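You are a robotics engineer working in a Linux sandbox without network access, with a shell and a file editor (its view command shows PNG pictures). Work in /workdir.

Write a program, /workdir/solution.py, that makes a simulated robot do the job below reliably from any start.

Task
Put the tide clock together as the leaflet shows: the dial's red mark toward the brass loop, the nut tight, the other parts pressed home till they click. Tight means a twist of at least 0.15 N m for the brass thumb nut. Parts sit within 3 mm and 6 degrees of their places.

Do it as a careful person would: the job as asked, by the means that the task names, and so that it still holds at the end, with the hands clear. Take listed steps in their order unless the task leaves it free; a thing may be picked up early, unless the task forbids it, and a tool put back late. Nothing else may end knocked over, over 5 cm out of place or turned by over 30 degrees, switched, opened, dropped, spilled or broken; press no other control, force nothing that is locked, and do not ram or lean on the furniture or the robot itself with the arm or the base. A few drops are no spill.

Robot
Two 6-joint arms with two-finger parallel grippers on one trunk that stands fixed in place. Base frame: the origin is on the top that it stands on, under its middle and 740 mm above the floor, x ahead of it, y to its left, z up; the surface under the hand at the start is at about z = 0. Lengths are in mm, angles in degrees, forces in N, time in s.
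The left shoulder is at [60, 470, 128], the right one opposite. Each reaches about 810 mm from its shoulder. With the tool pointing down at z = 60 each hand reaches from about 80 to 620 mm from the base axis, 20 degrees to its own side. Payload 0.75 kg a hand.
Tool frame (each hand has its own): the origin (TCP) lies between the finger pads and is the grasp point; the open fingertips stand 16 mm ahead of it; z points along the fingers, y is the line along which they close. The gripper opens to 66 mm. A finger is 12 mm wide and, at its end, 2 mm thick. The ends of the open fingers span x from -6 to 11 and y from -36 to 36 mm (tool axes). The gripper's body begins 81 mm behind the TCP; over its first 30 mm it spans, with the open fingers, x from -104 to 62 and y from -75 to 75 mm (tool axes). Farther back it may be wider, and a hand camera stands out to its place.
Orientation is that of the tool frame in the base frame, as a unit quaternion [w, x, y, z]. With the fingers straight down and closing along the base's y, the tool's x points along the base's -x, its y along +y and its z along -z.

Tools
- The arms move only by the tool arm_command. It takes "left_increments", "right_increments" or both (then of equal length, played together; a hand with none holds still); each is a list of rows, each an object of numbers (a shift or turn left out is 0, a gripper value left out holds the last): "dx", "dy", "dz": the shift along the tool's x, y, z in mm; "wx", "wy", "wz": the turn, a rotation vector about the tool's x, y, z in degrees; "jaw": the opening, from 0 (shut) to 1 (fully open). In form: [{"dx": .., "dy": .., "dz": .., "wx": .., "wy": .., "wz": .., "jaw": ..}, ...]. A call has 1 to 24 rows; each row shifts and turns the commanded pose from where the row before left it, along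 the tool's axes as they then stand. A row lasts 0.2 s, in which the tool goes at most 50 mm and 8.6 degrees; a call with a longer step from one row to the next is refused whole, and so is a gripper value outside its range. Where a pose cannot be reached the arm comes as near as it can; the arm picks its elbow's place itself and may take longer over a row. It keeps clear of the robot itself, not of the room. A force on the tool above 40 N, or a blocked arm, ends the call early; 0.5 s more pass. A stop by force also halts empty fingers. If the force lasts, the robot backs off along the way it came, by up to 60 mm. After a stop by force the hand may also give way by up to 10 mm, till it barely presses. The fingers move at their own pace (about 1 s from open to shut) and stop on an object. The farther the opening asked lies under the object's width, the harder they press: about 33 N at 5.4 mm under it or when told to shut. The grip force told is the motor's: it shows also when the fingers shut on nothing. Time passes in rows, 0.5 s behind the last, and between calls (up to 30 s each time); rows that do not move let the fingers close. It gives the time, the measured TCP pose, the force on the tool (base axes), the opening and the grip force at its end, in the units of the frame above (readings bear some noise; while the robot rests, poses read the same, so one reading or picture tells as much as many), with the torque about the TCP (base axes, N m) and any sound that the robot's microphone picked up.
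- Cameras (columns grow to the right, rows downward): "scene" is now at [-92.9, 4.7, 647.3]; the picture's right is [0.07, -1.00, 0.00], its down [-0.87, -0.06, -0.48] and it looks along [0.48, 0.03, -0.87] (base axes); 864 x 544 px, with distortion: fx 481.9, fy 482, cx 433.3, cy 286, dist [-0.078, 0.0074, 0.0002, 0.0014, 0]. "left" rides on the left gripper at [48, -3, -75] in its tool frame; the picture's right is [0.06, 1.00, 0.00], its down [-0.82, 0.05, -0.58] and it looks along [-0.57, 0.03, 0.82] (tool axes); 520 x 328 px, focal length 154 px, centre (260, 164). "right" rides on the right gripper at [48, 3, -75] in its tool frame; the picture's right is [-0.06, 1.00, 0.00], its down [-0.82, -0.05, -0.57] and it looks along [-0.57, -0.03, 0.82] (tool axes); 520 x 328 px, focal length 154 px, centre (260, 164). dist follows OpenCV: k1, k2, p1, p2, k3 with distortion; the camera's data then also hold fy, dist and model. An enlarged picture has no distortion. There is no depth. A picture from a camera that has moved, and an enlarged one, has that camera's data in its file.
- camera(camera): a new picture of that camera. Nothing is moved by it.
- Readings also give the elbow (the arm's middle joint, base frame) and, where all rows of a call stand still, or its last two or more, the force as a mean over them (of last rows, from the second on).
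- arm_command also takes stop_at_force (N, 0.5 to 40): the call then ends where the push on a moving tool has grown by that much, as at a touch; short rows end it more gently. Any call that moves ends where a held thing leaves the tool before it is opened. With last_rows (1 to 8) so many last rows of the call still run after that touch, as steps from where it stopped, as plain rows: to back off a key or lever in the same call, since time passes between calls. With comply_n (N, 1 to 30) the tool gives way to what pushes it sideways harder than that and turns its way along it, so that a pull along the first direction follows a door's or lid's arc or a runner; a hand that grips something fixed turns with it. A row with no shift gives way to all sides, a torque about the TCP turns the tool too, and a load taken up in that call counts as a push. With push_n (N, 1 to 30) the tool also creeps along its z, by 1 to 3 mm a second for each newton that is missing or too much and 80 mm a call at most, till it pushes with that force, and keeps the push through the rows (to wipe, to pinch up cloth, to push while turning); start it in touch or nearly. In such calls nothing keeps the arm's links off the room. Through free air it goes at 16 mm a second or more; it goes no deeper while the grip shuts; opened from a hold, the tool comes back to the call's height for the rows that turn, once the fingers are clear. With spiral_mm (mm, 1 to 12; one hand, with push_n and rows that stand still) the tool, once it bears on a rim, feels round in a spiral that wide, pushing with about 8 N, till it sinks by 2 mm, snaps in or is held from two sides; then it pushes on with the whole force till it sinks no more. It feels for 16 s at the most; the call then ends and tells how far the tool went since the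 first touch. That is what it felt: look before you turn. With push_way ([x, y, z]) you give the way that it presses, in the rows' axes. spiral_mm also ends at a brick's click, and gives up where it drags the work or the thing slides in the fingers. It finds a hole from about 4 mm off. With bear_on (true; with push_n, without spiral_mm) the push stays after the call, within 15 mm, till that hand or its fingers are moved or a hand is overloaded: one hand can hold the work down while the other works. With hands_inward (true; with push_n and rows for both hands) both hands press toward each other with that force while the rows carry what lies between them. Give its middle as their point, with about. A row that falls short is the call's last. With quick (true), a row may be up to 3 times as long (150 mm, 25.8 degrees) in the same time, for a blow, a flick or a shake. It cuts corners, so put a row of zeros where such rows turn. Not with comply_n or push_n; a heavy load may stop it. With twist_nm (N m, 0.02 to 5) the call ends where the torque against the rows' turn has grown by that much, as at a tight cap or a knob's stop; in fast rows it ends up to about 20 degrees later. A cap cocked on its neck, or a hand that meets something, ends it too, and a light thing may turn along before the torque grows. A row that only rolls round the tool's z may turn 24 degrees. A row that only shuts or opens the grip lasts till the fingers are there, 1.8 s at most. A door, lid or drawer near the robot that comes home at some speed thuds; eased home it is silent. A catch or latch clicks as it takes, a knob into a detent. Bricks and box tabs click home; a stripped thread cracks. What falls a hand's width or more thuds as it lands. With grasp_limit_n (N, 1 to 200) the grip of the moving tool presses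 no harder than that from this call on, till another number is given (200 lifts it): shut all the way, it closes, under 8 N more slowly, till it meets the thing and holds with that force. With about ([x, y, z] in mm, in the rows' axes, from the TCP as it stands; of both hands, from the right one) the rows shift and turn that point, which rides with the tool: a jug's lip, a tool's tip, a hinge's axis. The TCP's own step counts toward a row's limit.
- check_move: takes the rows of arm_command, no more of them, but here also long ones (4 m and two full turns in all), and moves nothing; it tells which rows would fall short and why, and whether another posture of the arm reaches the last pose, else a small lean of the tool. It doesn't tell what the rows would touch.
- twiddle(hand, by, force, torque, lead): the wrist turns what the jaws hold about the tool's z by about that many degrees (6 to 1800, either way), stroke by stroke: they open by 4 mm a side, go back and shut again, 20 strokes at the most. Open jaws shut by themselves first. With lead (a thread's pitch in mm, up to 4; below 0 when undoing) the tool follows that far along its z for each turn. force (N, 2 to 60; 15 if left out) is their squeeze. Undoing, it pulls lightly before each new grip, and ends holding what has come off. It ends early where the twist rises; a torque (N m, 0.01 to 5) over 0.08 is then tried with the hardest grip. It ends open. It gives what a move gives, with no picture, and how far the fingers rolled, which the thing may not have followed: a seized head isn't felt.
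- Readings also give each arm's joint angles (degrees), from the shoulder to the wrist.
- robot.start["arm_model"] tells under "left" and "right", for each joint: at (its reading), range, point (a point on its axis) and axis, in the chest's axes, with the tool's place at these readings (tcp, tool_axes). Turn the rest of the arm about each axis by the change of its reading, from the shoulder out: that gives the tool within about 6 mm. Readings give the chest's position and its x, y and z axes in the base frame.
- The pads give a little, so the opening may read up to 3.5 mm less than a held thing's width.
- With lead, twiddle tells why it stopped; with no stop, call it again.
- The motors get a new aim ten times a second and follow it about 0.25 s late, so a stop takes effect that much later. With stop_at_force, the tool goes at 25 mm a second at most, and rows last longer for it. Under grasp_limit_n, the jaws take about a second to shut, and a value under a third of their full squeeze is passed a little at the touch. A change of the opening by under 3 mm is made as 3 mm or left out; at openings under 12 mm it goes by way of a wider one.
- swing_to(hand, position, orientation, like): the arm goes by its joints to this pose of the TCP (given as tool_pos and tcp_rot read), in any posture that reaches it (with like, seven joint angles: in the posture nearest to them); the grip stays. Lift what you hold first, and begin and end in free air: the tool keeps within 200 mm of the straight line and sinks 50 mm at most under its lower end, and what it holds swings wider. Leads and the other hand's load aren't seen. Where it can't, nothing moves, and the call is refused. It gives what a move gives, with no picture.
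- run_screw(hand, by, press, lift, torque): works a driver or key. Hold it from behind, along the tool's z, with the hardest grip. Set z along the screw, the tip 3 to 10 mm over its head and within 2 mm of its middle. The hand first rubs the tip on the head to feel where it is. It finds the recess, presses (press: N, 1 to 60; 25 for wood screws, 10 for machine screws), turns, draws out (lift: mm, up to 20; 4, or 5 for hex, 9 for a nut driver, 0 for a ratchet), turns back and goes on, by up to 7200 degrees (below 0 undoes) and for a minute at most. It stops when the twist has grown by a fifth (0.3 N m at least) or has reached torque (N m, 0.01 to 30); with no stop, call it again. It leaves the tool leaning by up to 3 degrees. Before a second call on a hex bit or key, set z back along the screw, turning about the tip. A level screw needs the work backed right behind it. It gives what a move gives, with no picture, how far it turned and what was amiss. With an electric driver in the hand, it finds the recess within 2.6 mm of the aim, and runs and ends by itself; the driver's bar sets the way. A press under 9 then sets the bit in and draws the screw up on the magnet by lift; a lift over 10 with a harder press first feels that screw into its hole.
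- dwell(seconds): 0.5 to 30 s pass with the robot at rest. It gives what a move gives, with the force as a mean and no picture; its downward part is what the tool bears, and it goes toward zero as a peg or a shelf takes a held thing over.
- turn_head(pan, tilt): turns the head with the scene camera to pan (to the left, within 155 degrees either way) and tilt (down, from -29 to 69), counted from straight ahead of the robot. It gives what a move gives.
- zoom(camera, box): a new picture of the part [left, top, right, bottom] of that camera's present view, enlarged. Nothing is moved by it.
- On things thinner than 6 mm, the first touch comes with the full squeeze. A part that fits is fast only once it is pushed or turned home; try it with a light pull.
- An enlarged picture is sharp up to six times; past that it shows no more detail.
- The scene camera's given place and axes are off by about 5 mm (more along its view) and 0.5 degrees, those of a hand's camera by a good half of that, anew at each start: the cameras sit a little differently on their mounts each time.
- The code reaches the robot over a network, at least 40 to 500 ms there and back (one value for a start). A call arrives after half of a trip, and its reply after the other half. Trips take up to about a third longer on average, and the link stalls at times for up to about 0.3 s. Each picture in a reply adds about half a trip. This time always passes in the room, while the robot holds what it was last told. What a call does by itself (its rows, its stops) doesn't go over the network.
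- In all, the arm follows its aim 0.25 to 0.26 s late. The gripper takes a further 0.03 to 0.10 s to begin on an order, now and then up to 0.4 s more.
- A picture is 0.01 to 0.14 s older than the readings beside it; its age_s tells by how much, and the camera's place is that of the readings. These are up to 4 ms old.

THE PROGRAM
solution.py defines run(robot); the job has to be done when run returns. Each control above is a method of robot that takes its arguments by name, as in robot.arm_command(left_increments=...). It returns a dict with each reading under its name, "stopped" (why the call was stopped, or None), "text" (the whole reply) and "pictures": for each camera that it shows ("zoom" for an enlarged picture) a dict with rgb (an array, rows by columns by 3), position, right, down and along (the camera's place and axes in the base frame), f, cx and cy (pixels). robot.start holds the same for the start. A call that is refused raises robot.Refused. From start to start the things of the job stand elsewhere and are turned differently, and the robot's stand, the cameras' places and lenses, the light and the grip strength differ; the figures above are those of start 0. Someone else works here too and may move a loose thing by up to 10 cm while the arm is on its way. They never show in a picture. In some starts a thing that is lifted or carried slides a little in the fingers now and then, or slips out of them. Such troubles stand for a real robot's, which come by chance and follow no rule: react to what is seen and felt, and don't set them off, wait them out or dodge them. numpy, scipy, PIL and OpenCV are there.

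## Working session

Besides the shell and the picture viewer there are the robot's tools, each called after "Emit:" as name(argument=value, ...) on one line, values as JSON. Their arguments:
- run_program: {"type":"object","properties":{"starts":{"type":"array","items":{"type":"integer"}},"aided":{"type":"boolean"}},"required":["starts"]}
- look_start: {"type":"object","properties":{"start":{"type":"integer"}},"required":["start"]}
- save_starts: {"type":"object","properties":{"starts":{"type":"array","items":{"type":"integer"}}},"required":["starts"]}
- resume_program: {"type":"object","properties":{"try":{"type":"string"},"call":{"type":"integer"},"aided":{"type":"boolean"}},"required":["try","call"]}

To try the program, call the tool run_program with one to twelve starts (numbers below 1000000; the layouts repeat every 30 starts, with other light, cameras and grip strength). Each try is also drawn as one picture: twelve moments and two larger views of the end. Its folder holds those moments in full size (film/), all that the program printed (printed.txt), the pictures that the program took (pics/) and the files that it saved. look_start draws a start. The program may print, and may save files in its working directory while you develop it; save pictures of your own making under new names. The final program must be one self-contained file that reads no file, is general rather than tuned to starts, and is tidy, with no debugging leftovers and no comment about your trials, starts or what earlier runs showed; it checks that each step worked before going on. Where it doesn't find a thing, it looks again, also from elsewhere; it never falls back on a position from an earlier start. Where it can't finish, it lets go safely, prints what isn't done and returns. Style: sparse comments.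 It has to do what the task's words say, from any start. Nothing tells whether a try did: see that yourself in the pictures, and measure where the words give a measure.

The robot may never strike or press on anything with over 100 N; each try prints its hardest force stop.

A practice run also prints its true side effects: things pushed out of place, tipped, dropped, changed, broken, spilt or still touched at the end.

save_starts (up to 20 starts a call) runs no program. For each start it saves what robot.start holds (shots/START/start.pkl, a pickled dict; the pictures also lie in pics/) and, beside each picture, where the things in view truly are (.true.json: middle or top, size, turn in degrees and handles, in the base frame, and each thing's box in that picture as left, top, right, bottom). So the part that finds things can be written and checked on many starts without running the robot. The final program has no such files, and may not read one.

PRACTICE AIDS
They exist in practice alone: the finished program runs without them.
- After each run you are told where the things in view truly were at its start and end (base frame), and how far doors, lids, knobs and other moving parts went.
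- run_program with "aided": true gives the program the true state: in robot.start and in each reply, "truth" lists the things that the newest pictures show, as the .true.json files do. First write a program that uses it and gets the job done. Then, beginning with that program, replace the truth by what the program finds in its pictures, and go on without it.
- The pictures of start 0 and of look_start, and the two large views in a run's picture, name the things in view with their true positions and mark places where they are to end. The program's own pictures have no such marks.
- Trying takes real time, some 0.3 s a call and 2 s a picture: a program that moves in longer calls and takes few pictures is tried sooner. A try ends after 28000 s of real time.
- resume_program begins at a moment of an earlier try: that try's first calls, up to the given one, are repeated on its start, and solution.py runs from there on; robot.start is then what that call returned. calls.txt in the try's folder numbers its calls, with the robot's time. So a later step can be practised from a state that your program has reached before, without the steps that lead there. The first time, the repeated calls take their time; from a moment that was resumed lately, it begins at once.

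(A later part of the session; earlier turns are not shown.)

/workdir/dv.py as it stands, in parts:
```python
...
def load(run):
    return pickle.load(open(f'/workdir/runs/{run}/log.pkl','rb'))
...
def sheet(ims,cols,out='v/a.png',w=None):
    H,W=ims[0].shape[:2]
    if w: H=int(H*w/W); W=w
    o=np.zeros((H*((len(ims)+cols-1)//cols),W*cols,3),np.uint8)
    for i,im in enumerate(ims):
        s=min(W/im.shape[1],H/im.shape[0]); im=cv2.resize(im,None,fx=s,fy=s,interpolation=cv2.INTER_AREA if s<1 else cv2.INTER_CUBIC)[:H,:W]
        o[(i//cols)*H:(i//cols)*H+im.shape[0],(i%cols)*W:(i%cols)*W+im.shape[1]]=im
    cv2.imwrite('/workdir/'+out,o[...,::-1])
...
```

View /workdir/v/a.png

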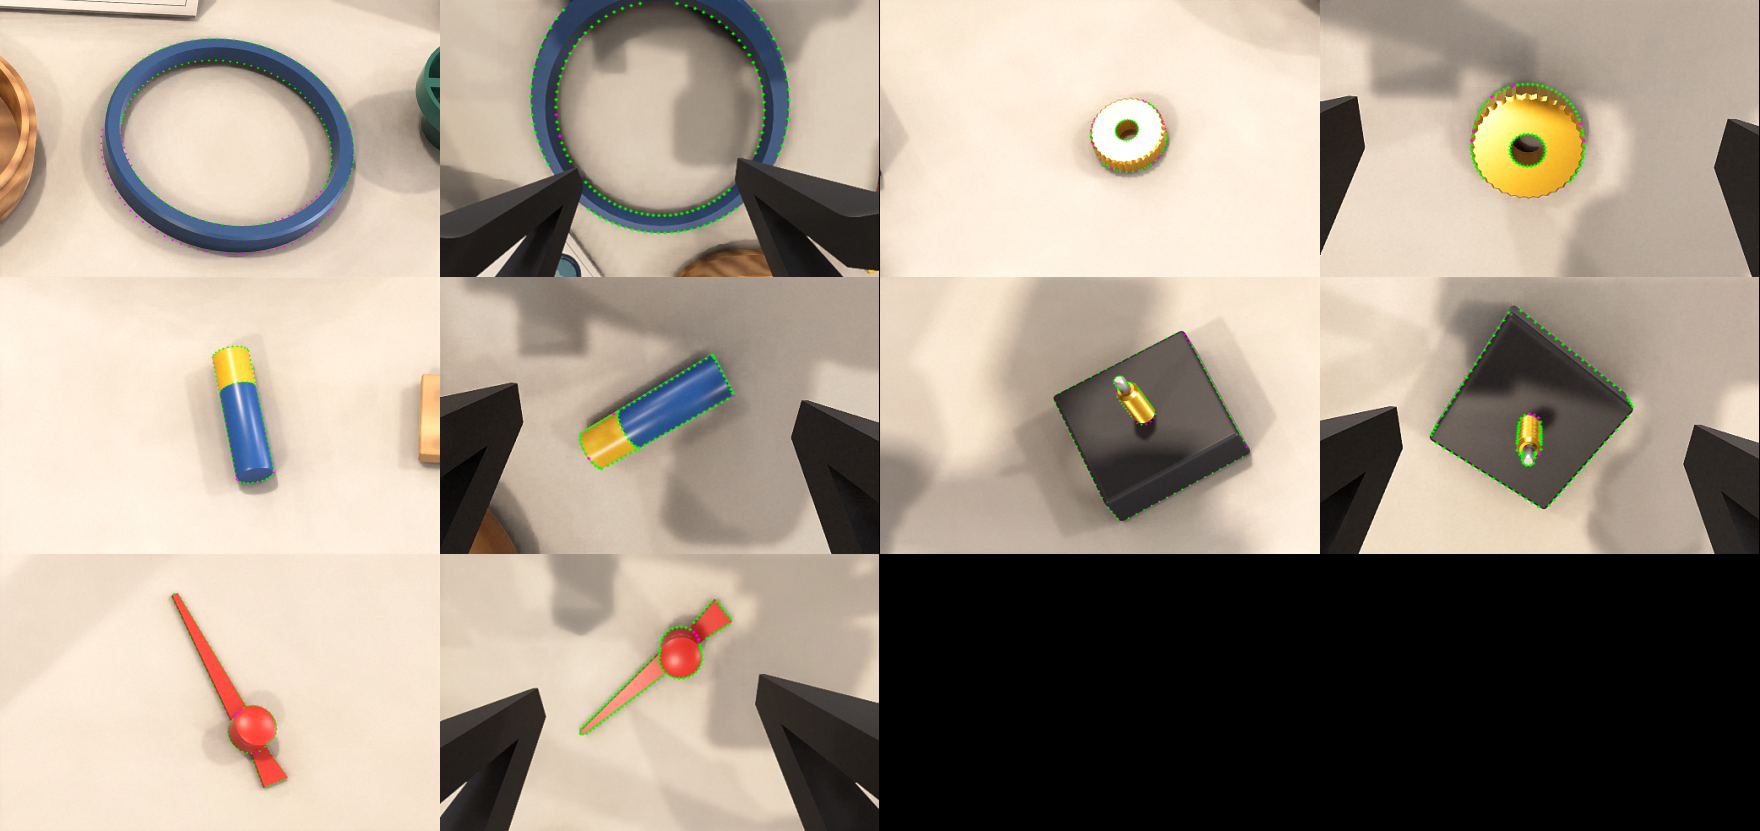

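```bash
cd /workdir; ls; cat src/a_geom.py src/b_shape.py src/d_view.py
```

```text
dev.py
devshapes.py
dv.py
e1.py
e2.py
e3.py
e4.py
fits0.pkl
fits1.pkl
fits2.pkl
kin.py
lib0.py
mont.py
pics
plot.py
runs
shots
solution.py
src
start0
t1.py
t2.py
t3.py
t4.py
v
"""Puts the tide clock together: cell, movement, dial, nut, hand, rim."""
import cv2
import numpy as np
from scipy.spatial.transform import Rotation

X, Y, Z = np.eye(3)


def rot(v):
    return cv2.Rodrigues(np.asarray(v, float))[0]


def rotvec(R):
    return Rotation.from_matrix(R).as_rotvec()


def frame(p=(0, 0, 0), R=None, yaw=0.0):
    T = np.eye(4)
    T[:3, :3] = rot(Z * np.radians(yaw)) if R is None else R
    T[:3, 3] = p
    return T


def inv(T):
    return frame(-T[:3, :3].T @ T[:3, 3], T[:3, :3].T)


def apply(T, P):
    return np.asarray(P, float) @ T[:3, :3].T + T[:3, 3]


def nudged(T, d):
    """T shifted by d[:3] and turned by d[3:] about its own origin, in base axes."""
    return frame(T[:3, 3] + d[:3], rot(d[3:]) @ T[:3, :3])


def offset(A, B):
    """The nudge that takes B to A."""
    return np.r_[A[:3, 3] - B[:3, 3], rotvec(A[:3, :3] @ B[:3, :3].T)]


def raised(T, dz):
    return frame(T[:3, 3] + Z * dz, T[:3, :3])


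def yaw_of(T):
    return np.degrees(np.arctan2(T[1, 0] - T[0, 1], T[0, 0] + T[1, 1]))


def tilt_of(T):
    return np.degrees(np.arccos(np.clip(T[2, 2], -1, 1)))


def wrap(angle, period=360.0):
    return (angle + period / 2) % period - period / 2


def unit(v):
    return v / np.maximum(np.linalg.norm(v, axis=-1, keepdims=True), 1e-12)


def spread(xy, z, tilt, yaw):
    return np.r_[xy, xy, z, np.radians([tilt, tilt, yaw])]


# ---------------------------------------------------------------- edge models

# What the inner side of an edge looks like beside its outer side.
DARK, LIGHT, RED, BLUE, GOLD, WARM, ANY = range(7)


class Shape:
    """Edge samples and upright solids of a part, in the part's own frame."""

    def __init__(self):
        self.rows, self.rods, self.blocks, self.tubes = [], [], [], []
        self.table = None

    def add(self, P, along, out, n1, n2, kind, drawn):
        P = np.atleast_2d(P)
        cols = [np.broadcast_to(v, P.shape) for v in (P, along, out, n1, n2)]
        self.rows.append(np.hstack(cols + [np.tile([kind, drawn], (len(P), 1))]))
        self.table = None

    def line(self, a, b, out, kind, n, faces=None):
        a, b = np.array(a, float), np.array(b, float)
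        s = (np.arange(n)[:, None] + 1.0) / (n + 1)
        self.add(a + s * (b - a), unit(b - a), out, *(faces or (Z, Z)), kind, faces is None)

    def polygon(self, corners, z, kind, n):
        """A flat outline, counter-clockwise."""
        for a, b in zip(corners, corners[1:] + corners[:1]):
            self.line((*a, z), (*b, z), unit(np.array([b[1] - a[1], a[0] - b[0], 0.0])), kind, n)

    def circle(self, r, centre, kind, n, side=1, face=1, drawn=False, axis=Z):
        """A cylinder's rim: side -1 for a bore, face -1 for its lower end."""
        a = (np.arange(n)[:, None] + 0.5) * 2 * np.pi / n
        u = np.roll(axis, 1)
        radial = np.cos(a) * u + np.sin(a) * np.cross(axis, u)
        out = side * radial + (0 if drawn else face * axis)
        self.add(centre + r * radial, np.cross(axis, radial), out, face * axis, side * radial, kind, drawn)

    def rod(self, r, a, b, kind, n):
        self.rods.append((r, np.array(a, float), np.array(b, float), kind, n))

    def block(self, lo, hi, kind=None, n=(3, 3, 1)):
        lo, hi = np.minimum(lo, hi), np.maximum(lo, hi)
        self.blocks.append((lo, hi))
        if kind is None:
            return
        for i in range(3):
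            j, k = (i + 1) % 3, (i + 2) % 3
            for sj in (-1, 1):
                for sk in (-1, 1):
                    a = lo.astype(float)
                    a[j], a[k] = (hi if sj > 0 else lo)[j], (hi if sk > 0 else lo)[k]
                    b = a.copy()
                    b[i] = hi[i]
                    faces = sj * np.eye(3)[j], sk * np.eye(3)[k]
                    self.line(a, b, faces[0] + faces[1], kind, n[i], faces)

    def tube(self, r_in, r_out, z0, z1):
        self.tubes.append((r_in, r_out, z0, z1))

    def hides(self, P, eye, margin=0.0):
        ray = eye - P
        ray[:, 2] = np.maximum(ray[:, 2], 1e-3)
        hidden = np.zeros(len(P), bool)

        def crossing(z0, z1):
            h = np.linspace(z0, z1, 2 + int((z1 - z0) / 1.5))[:, None] - P[:, 2]
            return P[:, :2] + (h / ray[:, 2])[..., None] * ray[:, :2], h > 0.5

        for lo, hi in self.blocks:
            xy, above = crossing(lo[2], hi[2])
            hidden |= (above & ((xy > lo[:2] - margin) & (xy < hi[:2] + margin)).all(-1)).any(0)
        for r_in, r_out, z0, z1 in self.tubes:
            xy, above = crossing(z0, z1)
            r = np.linalg.norm(xy, axis=-1)
            hidden |= (above & (r > r_in - margin - (r_in == 0)) & (r < r_out + margin)).any(0)
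        return hidden

    def samples(self, eye):
        """Points, tangents, outward directions, kinds, and which of them show from eye."""
        if self.table is None:
            self.table = np.vstack(self.rows)
        rows = [self.table]
        for r, a, b, kind, n in self.rods:
            axis = unit(b - a)
            to_eye = eye - a - axis * ((eye - a) @ axis)
            c = min(r / np.linalg.norm(to_eye), 1.0)
            for side in (-1, 1):
                out = c * unit(to_eye) + side * np.sqrt(1 - c * c) * np.cross(axis, unit(to_eye))
                P = a + (np.arange(n)[:, None] + 1.0) / (n + 1) * (b - a) + r * out
                rows.append(np.hstack([P, np.tile(np.r_[axis, out, to_eye, to_eye, kind, 1], (n, 1))]))
        t = np.vstack(rows)
        P, sight = t[:, :3], eye - t[:, :3]
        f1, f2 = (t[:, 9:12] * sight).sum(1) > 0, (t[:, 12:15] * sight).sum(1) > 0
        shows = np.where(t[:, 16] > 0, f1, f1 != f2) & ~self.hides(P, eye, -0.25)
        return P, t[:, 3:6], t[:, 6:9], t[:, 15].astype(int), shows


# ---------------------------------------------------------------- pictures

CHANNELS = np.array([[-1 / 3, -1 / 3, -1 / 3], [1 / 3, 1 / 3, 1 / 3], [1, -0.5, -0.5],
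                     [-1, 0, 1], [0.3, 0.7, -1], [1, 0, -1]], np.float32)


def camera_pose(pic):
    R = np.array([pic["right"], pic["down"], pic["along"]], float).T
    return frame(pic["position"], Rotation.from_matrix(R).as_matrix())


class View:
    """A picture, with the best known pose of its camera and what stands in the way."""

    def __init__(self, pic, T=None):
        self.rgb = np.asarray(pic["rgb"], np.float32)
        self.h, self.w = self.rgb.shape[:2]
        self.f = np.array([pic["f"], pic.get("fy", pic["f"])])
        self.centre = np.array([pic["cx"], pic["cy"]]) - 0.5
        self.dist = pic.get("dist")
        self.T = camera_pose(pic) if T is None else T
        self.mask = np.zeros((self.h, self.w), np.uint8)
        self.smooth = cv2.GaussianBlur(self.rgb, (0, 0), 0.7)

    def project(self, P):
        C = apply(inv(self.T), P)
        xy = C[..., :2] / np.maximum(C[..., 2:], 1e-3)
        if self.dist is not None:
            k1, k2, p1, p2 = self.dist[:4]
            x, y = np.clip(xy[..., 0], -2, 2), np.clip(xy[..., 1], -2, 2)
            r2 = x * x + y * y
            g = 1 + k1 * r2 + k2 * r2 * r2
            xy = np.stack([x * g + 2 * p1 * x * y + p2 * (r2 + 2 * x * x),
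                           y * g + 2 * p2 * x * y + p1 * (r2 + 2 * y * y)], -1)
        return xy * self.f + self.centre

    def scale(self, p):
        """Pixels per mm at p."""
        return self.f[0] / max(apply(inv(self.T), p)[2], 20.0)

    def free(self, uv, border=3):
        u, v = np.round(uv).astype(int).T
        inside = (u >= border) & (u < self.w - border) & (v >= border) & (v < self.h - border)
        return inside & (self.mask[v.clip(0, self.h - 1), u.clip(0, self.w - 1)] == 0)

    def blank(self, P):
        """Leaves out the convex hull of the points P."""
        uv = self.project(P).clip(-20000, 20000)
        cv2.fillConvexPoly(self.mask, cv2.convexHull(np.round(uv).astype(np.int32)), 1)

    def outline(self, shape, T, others=()):
        """The visible samples of a shape at T: base points, pixels, outward normals, kinds."""
        eye = self.T[:3, 3]
        P, along, out, kind, shows = shape.samples(apply(inv(T), eye))
        P, along, out = apply(T, P), along @ T[:3, :3].T, out @ T[:3, :3].T
        for other, To in others:
            shows &= ~other.hides(apply(inv(To), P), apply(inv(To), eye), 1.0)
        uv = self.project(P)
        normal = unit(self.project(P + 0.1 * along) - uv)[:, ::-1] * [1, -1]
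        normal *= np.where(((self.project(P + 0.1 * out) - uv) * normal).sum(1) < 0, -1, 1)[:, None]
        keep = np.flatnonzero(shows & self.free(uv))
        return P[keep], uv[keep], normal[keep], kind[keep], keep

    def edges(self, uv, normal, kind, radius):
        """For each sample, the distance along its normal to the best edge, and that edge's worth."""
        s = np.arange(-np.ceil(radius) - 3, np.ceil(radius) + 3.1, 0.5)
        line = uv[:, None] + s[None, :, None] * normal[:, None]
        tangent = (normal[:, ::-1] * [1, -1])[:, None]
        rgb = sum(cv2.remap(self.smooth, (line + k * tangent).astype(np.float32), None,
                            cv2.INTER_LINEAR, borderMode=cv2.BORDER_REPLICATE) for k in (-1.5, 0, 1.5)) / 3
        lg = np.log(rgb + 14)
        step = lg[:, :-6] - lg[:, 6:]
        signed = np.einsum("nsc,nc->ns", step, CHANNELS[np.minimum(kind, WARM)])
        strength = np.where((kind == ANY)[:, None], 0.7 * np.linalg.norm(step, axis=2), signed)
        slope = np.linalg.norm(rgb[:, 2:-4] - rgb[:, 4:-2], axis=2)
        s = s[3:-3]
        mid = slope[:, 1:-1]
        peak = (mid >= slope[:, :-2]) & (mid > slope[:, 2:])
        worth = np.tanh(np.maximum(strength[:, 1:-1] - 0.04, 0) / 0.3) * peak
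        i = np.argmax(worth * np.exp(-0.7 * (s[1:-1] / radius) ** 2), axis=1)
        n = np.arange(len(uv))
        a, b, c = slope[n, i], slope[n, i + 1], slope[n, i + 2]
        fine = np.clip(0.5 * (a - c) / np.minimum(a - 2 * b + c, -1e-6), -0.5, 0.5)
        return s[i + 1] + 0.5 * fine, worth[n, i]

    def jacobian(self, P, normal, origin):
        """Pixels along the normals for a nudge of the points P about origin."""
        uv = self.project(P)
        g = np.stack([((self.project(P + 0.05 * e) - uv) * normal).sum(1) / 0.05 for e in np.eye(3)], 1)
        return np.hstack([g, np.cross(P - origin, g)])


class Fit:
    def __init__(self, T, info=None, support=0.0, count=0):
        self.T, self.support, self.count = T, support, count
        self.info = np.zeros((6, 6)) if info is None else info


def search(view, shape, T, reach, yaws=(0.0,), others=()):
    """Slides the outline over the picture; gives the best level shift and turn of T, and its score."""
    px = view.scale(T[:3, 3])
    k = min(1.0, 0.9 / px, 45 / (reach * px))
    small = cv2.resize(view.rgb, None, fx=k, fy=k, interpolation=cv2.INTER_AREA)
    lg = np.log(cv2.GaussianBlur(small, (0, 0), 0.9) + 14)
    n = int(np.ceil(reach * px * k))
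    gx, gy = (np.pad(cv2.Sobel(lg, cv2.CV_32F, *d) * 0.4, ((n, n + 1), (n, n + 1), (0, 0))) for d in ((1, 0), (0, 1)))
    best = (-1.0, T)
    for yaw in yaws:
        Ty = nudged(T, np.r_[0, 0, 0, 0, 0, np.radians(yaw)])
        _, uv, normal, kind, _ = view.outline(shape, Ty, others)
        if len(uv) < 8:
            continue
        pick = np.unique(np.linspace(0, len(uv) - 1, 160).astype(int))
        total = np.zeros((2 * n + 1, 2 * n + 1), np.float32)
        for (u, v), (nu, nv), kd in zip(np.round((uv[pick] + 0.5) * k - 0.5).astype(int),
                                        normal[pick].astype(np.float32), kind[pick]):
            box = np.s_[v:v + 2 * n + 1, u:u + 2 * n + 1]
            g = -nu * gx[box] - nv * gy[box]
            total += np.tanh((0.5 * np.sqrt((g * g).sum(2)) if kd == ANY else g @ CHANNELS[kd]) / 0.3)
        v, u = np.unravel_index(np.argmax(total), total.shape)
        if total[v, u] / len(pick) > best[0]:
            middle = apply(Ty, np.zeros(3))
            aim = view.project(middle) + (np.array([u, v]) - n) / k
            for _ in range(3):
                here = view.project(middle)
                J = np.stack([view.project(middle + e) - here for e in (X, Y)], 1)
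                middle[:2] += np.linalg.solve(J, aim - here)
            best = (total[v, u] / len(pick), frame(middle, Ty[:3, :3]))
    return best[1], best[0]


def fit(views, shape, T, sigma, others=(), radii=(3.0, 1.8, 1.0, 0.6), prior=None):
    """Draws a shape onto the edges in the views, starting at T; sigma says how well prior is known."""
    prior = T if prior is None else prior
    stiff = np.diag(1 / np.asarray(sigma) ** 2)
    for radius in radii:
        found = []
        for view in views:
            P, uv, normal, kind, _ = view.outline(shape, T, others)
            if len(P):
                px = view.scale(T[:3, 3])
                r = max(radius * px, 2.0)
                d, worth = view.edges(uv, normal, kind, r)
                noise = np.hypot(0.35, 0.07 * px)
                J = view.jacobian(P, normal, T[:3, 3])
                found.append(np.c_[J / noise, d / noise, worth, np.full(len(d), r / noise)])
        if sum(map(len, found)) < 8:
            return Fit(T)
        rows = np.vstack(found)
        J, d, worth, r = rows[:, :6], rows[:, 6], rows[:, 7], rows[:, 8]
        share = min(0.5, 40 / len(d))
        step = np.zeros(6)
        for width in (0.6, 0.45, 0.3, 0.3):
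            w = share * worth / (1 + ((d - J @ step) / np.maximum(width * r, 1.5)) ** 2) ** 2
            info = J.T @ (w[:, None] * J)
            step = np.linalg.solve(info + stiff, J.T @ (w * d) + stiff @ offset(prior, T))
        T = nudged(T, step)
    return Fit(T, info, np.mean((np.abs(d - J @ step) < 3) & (worth > 0.15)), len(d))
```

```bash
cd /workdir; cat devshapes.py dev.py dv.py kin.py lib0.py e4.py
```

```text
DIM=dict(
 case=dict(R=85,zs=36,Rl=79,Ri=75,zt=41,zf=6,bi=28,bo=31.6,ba=16,bh=12,hy=51,hx=26,hw=7,hz=8,px=18.3,pw=3,pi=7.3,po=10.4,ph=16,lx=38.5,ly=48,ls=6,loopy=99,loopR=16,loopr=9,loopz=25,loop0=19),
 dial=dict(Ro=73,z=2,ro=70.7,ri=69.6,ty=46,tx=11.5,tt=70,R=12,H=12,r=4.5),
 nut=dict(R=13.7,H=8,r=4.3,Ht=7.7),
 cell=dict(R=7,x0=-25,x1=24,xm=10),
 hand=dict(R=7.5,H=10.5,t=1.2,yt=58,wt=1.2,wb=4.5,yb=-20,we=5,wn=3),
 movement=dict(a=26.8,h=16,r=4,hb=38,rp=2,hp=46.5),
 rim=dict(R=86,Ri=74,H=18,Ho=16,zi=6),
)
class NS:
    def __init__(s,d): s.__dict__.update(d)
def case(d):
    s=Shape()
    s.tube(d.Ri,d.R,0,d.zs); s.tube(d.Ri,d.Rl,d.zs,d.zt)
    s.circle(d.R,Z*d.zs,WARM,90); s.circle(d.R,Z*d.zb,WARM,90,face=-1)
    s.circle(d.Ri,Z*d.zt,LIGHT,90,side=-1,drawn=True)
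    for sx in (-1,1):
        for sy in (-1,1):
            s.block((sx*d.bi,sy*d.ba,d.zf),(sx*d.bo,sy*d.bo,d.bh),DARK,(1,5,1))
            s.block((sx*d.ba,sy*d.bi,d.zf),(sx*d.bo,sy*d.bo,d.bh),DARK,(5,1,1))
            s.block((sx*(d.px-d.pw),d.hy+sy*d.pi,d.zf),(sx*(d.px+d.pw),d.hy+sy*d.po,d.ph),DARK,(2,1,1))
        s.block((sx*26.3,d.hy-7,d.zf),(sx*29.3,d.hy+7,20))
        s.polygon([(sx*d.lx+a*d.ls,d.ly+b*d.ls) for a,b in ((-1,-1),(1,-1),(1,1),(-1,1))],d.zf,BLUE,4)
    s.block((-d.hx,d.hy-d.hw,d.zf),(d.hx,d.hy+d.hw,d.hz))
    for sy in (-1,1):
        s.line((-14,d.hy+sy*d.hw,d.hz),(14,d.hy+sy*d.hw,d.hz),sy*Y+Z,DARK,8,(Z,sy*Y))
        s.line((-14,d.hy+sy*d.hw,d.zf),(14,d.hy+sy*d.hw,d.zf),sy*Y-Z,DARK,8,(-Z,sy*Y))
    for r,side,n in ((d.loopR,1,28),(d.loopr,-1,16)):
        s.circle(r,np.array([0,d.loopy,d.loopz]),GOLD,n,side); s.circle(r,np.array([0,d.loopy,d.loop0]),GOLD,n,side,-1)
    return s
def dial(d):
    s=Shape(); s.tube(0,73,0,d.z); s.tube(0,d.R,d.z,d.H)
    s.circle(d.ro,Z*d.z,DARK,72,drawn=True); s.circle(d.ri,Z*d.z,DARK,72,side=-1,drawn=True)

    s.polygon([(-d.tx,d.ty),(d.tx,d.ty),(0,d.tt)],d.z,RED,10)
    s.circle(d.R,Z*d.H,GOLD,32); s.circle(d.R,Z*d.z,GOLD,32,face=-1); s.rod(d.R,Z*d.z,Z*d.H,GOLD,2)
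    s.circle(d.r,Z*d.H,ANY,16,side=-1,drawn=True)
    return s
def nut(d):
    s=Shape(); s.tube(0,d.R,0,d.H)
    s.circle(d.R,Z*d.Ht,ANY,72); s.circle(d.R,Z*0,ANY,72,face=-1); s.rod(d.R,Z*0,Z*d.H,ANY,2)
    s.circle(d.r,Z*d.H,ANY,28,side=-1,drawn=True)
    return s
def cell(d):
    s=Shape(); c=Z*7
    s.rod(d.R,c+X*d.x0,c+X*d.xm,BLUE,16); s.rod(d.R,c+X*d.xm,c+X*d.x1,GOLD,7)
    s.circle(d.R,c+X*d.x0,BLUE,24,face=-1,axis=X); s.circle(d.R,c+X*d.x1,GOLD,24,axis=X)
    a=np.linspace(0,2*np.pi,24,endpoint=False)[:,None]; n=np.cos(a)*Y+np.sin(a)*Z
    s.add(c+X*d.xm+d.R*n,np.cross(X,n),X,n,n,BLUE,True)
    return s
def hand(d):
    s=Shape(); s.tube(0,d.R,0,d.H)
    s.circle(d.R,Z*d.H,RED,28); s.circle(d.R,Z*0,RED,28,face=-1); s.rod(d.R,Z*0,Z*d.H,RED,3)
    for sx in (-1,1):
        s.line((sx*d.wb,8,d.t),(sx*d.wt,d.yt,d.t),sx*X,RED,22); s.line((sx*d.wn,-8,d.t),(sx*d.we,d.yb,d.t),sx*X,RED,6)
    s.line((-d.we,d.yb,d.t),(d.we,d.yb,d.t),-Y,RED,6); s.line((-.6,d.yt,d.t),(.6,d.yt,d.t),Y,RED,2)
    return s
def movement(d):
    s=Shape(); s.block((-d.a,-d.a,0),(d.a,d.a,d.h),DARK,(16,16,4)); s.tube(0,d.r,d.h,d.hb); s.tube(0,d.rp,d.hb,d.hp)
    s.rod(d.r,Z*d.h,Z*d.hb,GOLD,8); s.circle(d.r,Z*d.h,GOLD,14,face=-1); s.circle(d.r,Z*d.hb,GOLD,14)
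    s.rod(d.rp,Z*(d.hb+2),Z*d.hp,ANY,3); s.circle(d.rp,Z*d.hp,ANY,10)
    return s
def rim(d):
    s=Shape(); s.tube(d.Ri,d.R,d.zi,d.Ho); s.tube(80,d.R,0,d.zi)
    s.circle(d.R,Z*d.Ho,BLUE,90); s.circle(d.R,Z*0,BLUE,90,face=-1)
    s.circle(d.Ri,Z*d.H,BLUE,90,side=-1); s.circle(d.Ri,Z*d.zi,BLUE,90,side=-1,face=-1)
    return s
def build(name,dim=None): return globals()[name](NS(dim or DIM[name]))
def draw(view,shape,T,others=(),im=None,r=None):
    im=view.rgb.astype(np.uint8).copy() if im is None else im
    P,uv,n,k,_=view.outline(shape,T,others)
    if len(P):
        d,w=view.edges(uv,n,k,r or max(2,0.6*view.scale(T[:3,3])))
        for p,dd,ww in zip(uv,d,w):
            cv2.circle(im,(int(round(p[0]*16)),int(round(p[1]*16))),20,(0,255,0) if ww>.15 and abs(dd)<1.2 else (255,0,255),-1,cv2.LINE_AA,4)
    return im
import os
from dv import *
for f in ['src/a_geom.py','src/b_shape.py','src/d_view.py','devshapes.py']: exec(open('/workdir/'+f).read())
def joint(mk,dim,free,items,poses,priors,radii,dsig=5.0,verbose=True):
    """items: (view, pose index, extra) ; priors: (T,sigma) per pose. mk(dim,extra)->Shape"""
    dim=dict(dim); dim0=dict(dim); nf=len(free)
    for radius in radii:
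        N=nf+6*len(poses); rows=[]; cache={}
        for view,g,ex in items:
            if ex not in cache: cache[ex]=[mk(dim,ex)]+[mk({**dim,k:dim[k]+0.05},ex) for k in free]
            sh=cache[ex]; T=poses[g]
            P,uv,n,kind,keep=view.outline(sh[0],T)
            if not len(P): continue
            px=view.scale(T[:3,3]); r=max(radius*px,2.); d,w=view.edges(uv,n,kind,r); noise=np.hypot(.35,.07*px)
            J=np.zeros((len(P),N)); J[:,nf+6*g:nf+6*g+6]=view.jacobian(P,n,T[:3,3]); eye=apply(inv(T),view.T[:3,3])
            for i in range(nf): J[:,i]=((view.project(apply(T,sh[i+1].samples(eye)[0][keep]))-uv)*n).sum(1)/0.05
            rows.append(np.c_[J/noise,d/noise,w,np.full(len(d),r/noise)])
        A=np.vstack(rows); J,d,w0,r=A[:,:N],A[:,N],A[:,N+1],A[:,N+2]
        S=np.r_[np.full(nf,1/dsig**2),np.concatenate([1/np.asarray(s)**2 for _,s in priors])]
        b=np.r_[[dim0[k]-dim[k] for k in free],np.concatenate([offset(p,T) for (p,_),T in zip(priors,poses)])]
        step=np.zeros(N)
        for width in (.6,.45,.3,.3):
            w=0.3*w0/(1+((d-J@step)/np.maximum(width*r,1.5))**2)**2
            H=J.T@(w[:,None]*J)+np.diag(S); step=np.linalg.solve(H,J.T@(w*d)+S*b)
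        for i,k in enumerate(free): dim[k]+=step[i]
        poses=[nudged(T,step[nf+6*g:nf+6*g+6]) for g,T in enumerate(poses)]
    sd=np.sqrt(np.diag(np.linalg.inv(H)))
    if verbose: print('inl %.2f'%np.mean((np.abs(d-J@step)<3)&(w0>.15)),' '.join(f'{k}={dim[k]:.2f}({sd[i]:.2f})' for i,k in enumerate(free)))
    return dim,poses
MOUNT=dict(left=frame([47.66,-2.95,-75.58],rot(np.radians([-28.08,-26.45,83.61]))),right=frame([47.64,2.66,-74.93],rot(np.radians([-26.88,-28.51,90.22]))))
def fingers(d,w):
    s=Shape(); s.hides=lambda P,eye,margin=0: np.zeros(len(P),bool)
    for sy in (-1,1):
        y=lambda v:sy*(w/2+v)
        A,B,C=(d.bx,y(d.at),d.bz),(d.bx,y(0),d.bz),(d.cx,y(0),d.cz)
        Dd=(d.dx,y(d.dy),-15);E=(d.ex,y(d.ey),-15)
        for a,b,out,n in ((A,Dd,X+Z,14),(A,B,X+Z,2),(B,C,-sy*Y+Z,10),(C,E,-sy*Y-X,14)):
            a=np.array(a);b=np.array(b); t=(np.arange(n)[:,None]+1.)/(n+1)
            s.add(a+t*(b-a),unit(b-a),out,-Z,-Z,DARK,True)
    return s
def mask_fingers(view,Ttool,w):
    for sy in (-1,1):
        P=np.array([(9.5,-0.7,16.5),(9.5,3,16.5),(-3,-0.7,16.5),(15.5,17,-14),(-14,2,-15),(-26,5,-50),(20,32,-40),(-26,32,-50)],float)
        P[:,1]=sy*(w/2+P[:,1]); view.blank(apply(Ttool,P))
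        P=np.array([(23,2,-25),(23,32,-25),(23,2,-62),(23,32,-62),(-20,4,-50),(-20,32,-50)],float)
        P[:,1]=sy*(w/2+P[:,1]); view.blank(apply(Ttool,P))
ERR0=dict(left=frame([2.3,.37,-2.69]),right=frame([-2.36,-1.82,1.35]))
def hview(pic,side,w=66):
    v=View(pic); mask_fingers(v,v.T@inv(MOUNT[side])@ERR0[side],w); return v
import pickle, numpy as np, cv2
np.set_printoptions(precision=2,suppress=True,linewidth=170)
def load(run):
    return pickle.load(open(f'/workdir/runs/{run}/log.pkl','rb'))
def tags(D,tag): return [e for e in D['log'] if e['tag']==tag]
def sheet(ims,cols,out='v/a.png',w=None):
    H,W=ims[0].shape[:2]
    if w: H=int(H*w/W); W=w
    o=np.zeros((H*((len(ims)+cols-1)//cols),W*cols,3),np.uint8)
    for i,im in enumerate(ims):
        s=min(W/im.shape[1],H/im.shape[0]); im=cv2.resize(im,None,fx=s,fy=s,interpolation=cv2.INTER_AREA if s<1 else cv2.INTER_CUBIC)[:H,:W]
        o[(i//cols)*H:(i//cols)*H+im.shape[0],(i%cols)*W:(i%cols)*W+im.shape[1]]=im
    cv2.imwrite('/workdir/'+out,o[...,::-1])
def proj(p,P):
    d=np.asarray(P,float)-p['position']; z=d@p['along']
    return np.stack([p['cx']+p['f']*(d@p['right'])/z, p['cy']+p['f']*(d@p['down'])/z],-1)
def rect(p,c,yaw,z,box,s,grid=10):
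    # top view, local x to the right, local y up
    xs=np.arange(box[0],box[2],1/s); ys=np.arange(box[3],box[1],-1/s); X,Y=np.meshgrid(xs,ys); a=np.radians(yaw)
    P=np.stack([c[0]+X*np.cos(a)-Y*np.sin(a),c[1]+X*np.sin(a)+Y*np.cos(a),X*0+z],-1)
    uv=proj(p,P).astype(np.float32)-0.5
    im=cv2.remap(p['rgb'],uv[...,0],uv[...,1],cv2.INTER_CUBIC)
    if grid:
      for x in range(int(np.ceil(box[0]/grid))*grid,int(box[2]),grid):
        cv2.putText(im,str(x),(int((x-box[0])*s)-8,10),0,0.35,(0,0,255))
        for y in range(int(np.ceil(box[1]/grid))*grid,int(box[3]),grid):
            cv2.drawMarker(im,(int((x-box[0])*s),int((box[3]-y)*s)),(0,255,0),cv2.MARKER_CROSS,5)
            cv2.putText(im,str(y),(0,int((box[3]-y)*s)+4),0,0.35,(0,0,255))
    return im
import numpy as np
from scipy.spatial.transform import Rotation as Ro
IDX=[0,1,3,4,5,6]
def rot(v): return Ro.from_rotvec(v).as_matrix()
def qR(q): return Ro.from_quat([q[1],q[2],q[3],q[0]]).as_matrix()
class Kin:
    def __init__(s,start,side):
        m=start['arm_model'][side]
        s.at=np.radians(np.array(m['at'])[IDX]); s.pt=np.array(m['point'])[IDX]+np.array(start['chest position']); s.ax=np.array(m['axis'])[IDX]
        s.ax/=np.linalg.norm(s.ax,axis=1)[:,None]
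        s.tcp=np.array(m['tcp'])+np.array(start['chest position']); s.R=Ro.from_matrix(np.array(m['tool_axes']).T).as_matrix()
    def fk(s,q,jac=False):
        R=np.eye(3); t=np.zeros(3); A=[];P=[]
        for i in range(6):
            A.append(R@s.ax[i]); P.append(R@s.pt[i]+t)
            r=rot(s.ax[i]*(q[i]-s.at[i]))
            t=t+R@(s.pt[i]-r@s.pt[i]); R=R@r
        p=R@s.tcp+t
        if jac:
            A=np.array(A);P=np.array(P)
            return p,R@s.R,np.vstack([np.cross(A,p-P).T,A.T]),A,P
        return p,R@s.R
    def ik(s,p,R,q):
        q=np.array(q,float)
        for _ in range(30):
            p0,R0,J,_,_=s.fk(q,True)
            e=np.r_[p-p0,Ro.from_matrix(R@R0.T).as_rotvec()]
            d=np.linalg.solve(J,e); q+=d*min(1,0.3/np.abs(d).max())
            if np.abs(d).max()<1e-7: break
        return q
import numpy as np, pickle
from scipy.spatial.transform import Rotation as Ro
def qR(q): return Ro.from_quat([q[1],q[2],q[3],q[0]]).as_matrix()
def down(yaw):
    return Ro.from_euler('z',yaw,degrees=True).as_matrix()@np.diag([-1.,1,-1])
LOG=[]
class Arm:
    def __init__(s,robot,side):
        s.r=robot; s.side=side; s.last=robot.start
        s.p,s.R=s.read()
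    def read(s):
        return np.array(s.last[s.side+'_tool_pos'],float), qR(s.last[s.side+'_tcp_rot'])
    def rows(s,p,R,step=30,turn=8,jaw=None):
        rv=Ro.from_matrix(s.R.T@R).as_rotvec()
        d=np.array(p,float)-s.p
        n=max(1,int(np.ceil(max(np.linalg.norm(d)/step,np.degrees(np.linalg.norm(rv))/turn))))
        out=[]
        for i in range(n):
            l=s.R.T@(d/n); w=np.degrees(rv/n)
            row=dict(dx=l[0],dy=l[1],dz=l[2],wx=w[0],wy=w[1],wz=w[2])
            if jaw is not None: row['jaw']=jaw
            out.append({k:float(v) for k,v in row.items()})
            s.R=s.R@Ro.from_rotvec(rv/n).as_matrix()
        s.p=np.array(p,float)
        return out
    def send(s,rows,**kw):
        for i in range(0,len(rows),24):
            s.last=s.r.arm_command(**{s.side+'_increments':rows[i:i+24]},**kw)
            if s.last['stopped']: print('STOP',s.last['stopped']); break
        return s.last
    def go(s,p,R,step=30,turn=8,jaw=None,still=1,**kw):
        s.send(s.rows(p,R,step,turn,jaw)+[dict(dx=0)]*still,**kw)
        s.show()
    def show(s,tag=''):
        p,R=s.read()
        print(tag,s.side,'t',s.last['time_s'],'cmd',s.p.round(1),'err',(p-s.p).round(1),np.degrees(Ro.from_matrix(R@s.R.T).as_rotvec()).round(1),'F',s.last[s.side+'_force'],'T',s.last[s.side+'_ft_torque'],'w',s.last[s.side+'_grip_width'],s.last[s.side+'_grasp_force'],'q',s.last[s.side+'_joint angles'])
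def keep(tag,reply,arm=None):
    d=dict(tag=tag,pic=list(reply['pictures'].values())[0])
    if arm is not None: d['read']={k:v for k,v in arm.last.items() if k not in('pictures','text')}; d['side']=arm.side
    LOG.append(d); return d['pic']
def dump(robot):
    pickle.dump(dict(log=LOG,start=robot.start),open('log.pkl','wb'))
def truth(r):
    T={}
    for t in r['truth']: T.setdefault(t['name'],t)
    return T
def proj(p,P):
    d=np.array(P)-p['position']; z=d@p['along']
    return np.array([p['cx']+p['f']*(d@p['right'])/z, p['cy']+p['f']*(d@p['down'])/z]),z
def zoom(robot,cam,full,P,size,tag,arm):
    (u,v),z=proj(full,P); H,W=full['rgb'].shape[:2]
    h=max(full['f']*size/z,H/8); w=h*W/H
    u=np.clip(u,w/2,W-w/2); v=np.clip(v,h/2,H-h/2)
    return keep(tag,robot.zoom(camera=cam,box=[float(x) for x in (u-w/2,v-h/2,u+w/2,v+h/2)]),arm)
def run(robot):
    T=truth(robot.start)
    L=Arm(robot,'left'); Rr=Arm(robot,'right')
    Rr.go([200,-300,280],down(0)); L.go([260,360,280],down(0))
    full=keep('scene',robot.camera(camera='scene'))
    c=np.array([356,63.2,10])
    for tag,P,s in [('case',c+[0,0,15],190),('holder',c+[45,0,0],70),('brack',c,80),('loop',c+[95,0,25],60),('dial',[378,294,3],150),('hub',[378,294,5],50),('cell',[201,32,7],70),('mov',[200,293,20],90),('nut',[216,166,4],50),('hand',[118,-179,4],100),('rim',[376,-156,9],190)]:
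        zoom(robot,'scene',full,P,s,'s_'+tag,None)
    for tag,A,P,s,zz in [('dial',L,[378,294,3],170,110),('mov',L,[200,293,20],100,90),('nut',L,[216,166,4],70,50),('cell',L,[201,32,7],90,50),('holder',L,c+[48,0,0],90,70),('hand',Rr,[118,-179,4],110,50),('rim',Rr,[376,-156,9],200,110)]:
        if tag=='hand': L.go([260,360,200],down(0))
        A.go([A.p[0],A.p[1],max(A.p[2],130)],A.R)
        for yaw in ([0,-70,70] if tag!='holder' else [70,0,-80,-160]):
            R=down(yaw); p=np.array([P[0],P[1],zz])+R[:,0]*15
            if yaw==0 or (tag=='holder' and yaw==70): A.go([p[0],p[1],A.p[2]],R)
            A.go(p,R,still=2)
            full=keep(tag+'_full',robot.camera(camera=A.side),A)
            zoom(robot,A.side,full,P,s,tag,A)
        if tag=='holder': A.go([A.p[0],A.p[1],130],down(-80))
    L.go([230,150,120],down(0)); Rr.go([200,-200,120],down(0))
    for A in (L,Rr):
        for j in (1,0.5,0.15):
            A.go(A.p,A.R,jaw=j,still=3)
            keep('jaw_full',robot.camera(camera=A.side),A)
            keep('jaw',robot.zoom(camera=A.side,box=[173,90,347,200]),A)
    full=robot.camera(camera='scene')['pictures']['scene']
    L.go(L.p,L.R,jaw=0.6,still=3)
    for yaw in (0,45,90):
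        L.go(L.p,down(yaw),still=2)
        zoom(robot,'scene',full,L.p+[0,0,25],130,'s_fing',L)
    dump(robot)
```

View /workdir/start0/pics/000_scene.png

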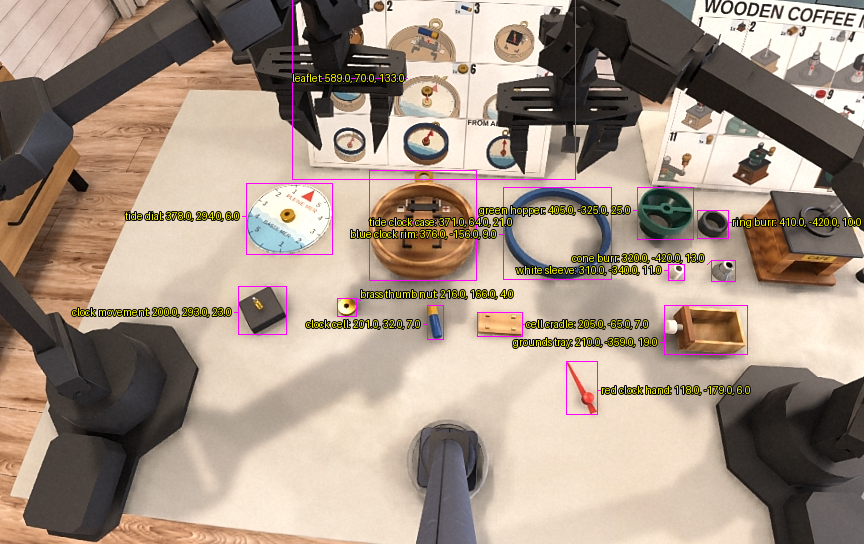

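```bash
cd /workdir; cat > /tmp/x.py <<'E'
from dv import *
D=load('008_start0')
ims=[e['pic']['rgb'] for e in D['log'] if e['tag'].startswith('s_') and e['tag']!='s_fing']
print([e['tag'] for e in D['log']])
sheet(ims,3,w=620)
E
PYTHONPATH=. python3 /tmp/x.py; ls runs runs/00[1-4]*/pics
```

```text
runs:
002_start1
003_start0
004_start0
005_start0
006_start0
006_start1
007_start0
008_start0

runs/002_start1/pics:
000_left.json
000_left.png
000_right.json
000_right.png
000_scene.json
000_scene.png

runs/003_start0/pics:
000_left.json
000_left.png
000_right.json
000_right.png
000_scene.json
000_scene.png
003_scene.json
003_scene.png

runs/004_start0/pics:
000_left.json
000_left.png
000_right.json
000_right.png
000_scene.json
000_scene.png
003_scene.json
003_scene.png
004_zoom.json
004_zoom.png
005_zoom.json
005_zoom.png
006_zoom.json
006_zoom.png
007_zoom.json
007_zoom.png
008_zoom.json
008_zoom.png
009_zoom.json
009_zoom.png
010_zoom.json
010_zoom.png
011_zoom.json
011_zoom.png
012_zoom.json
012_zoom.png
013_zoom.json
013_zoom.png
014_zoom.json
014_zoom.png
015_zoom.json
015_zoom.png
016_zoom.json
016_zoom.png
017_zoom.json
017_zoom.png
018_zoom.json
018_zoom.png
019_zoom.json
019_zoom.png
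021_zoom.json
021_zoom.png
022_zoom.json
022_zoom.pngTraceback (most recent call last):
  File "/tmp/x.py", line 1, in <module>
    from dv import *
  File "/workdir/dv.py", line 1, in <module>
    import pickle, numpy as np, cv2
ModuleNotFoundError: No module named 'cv2'
```

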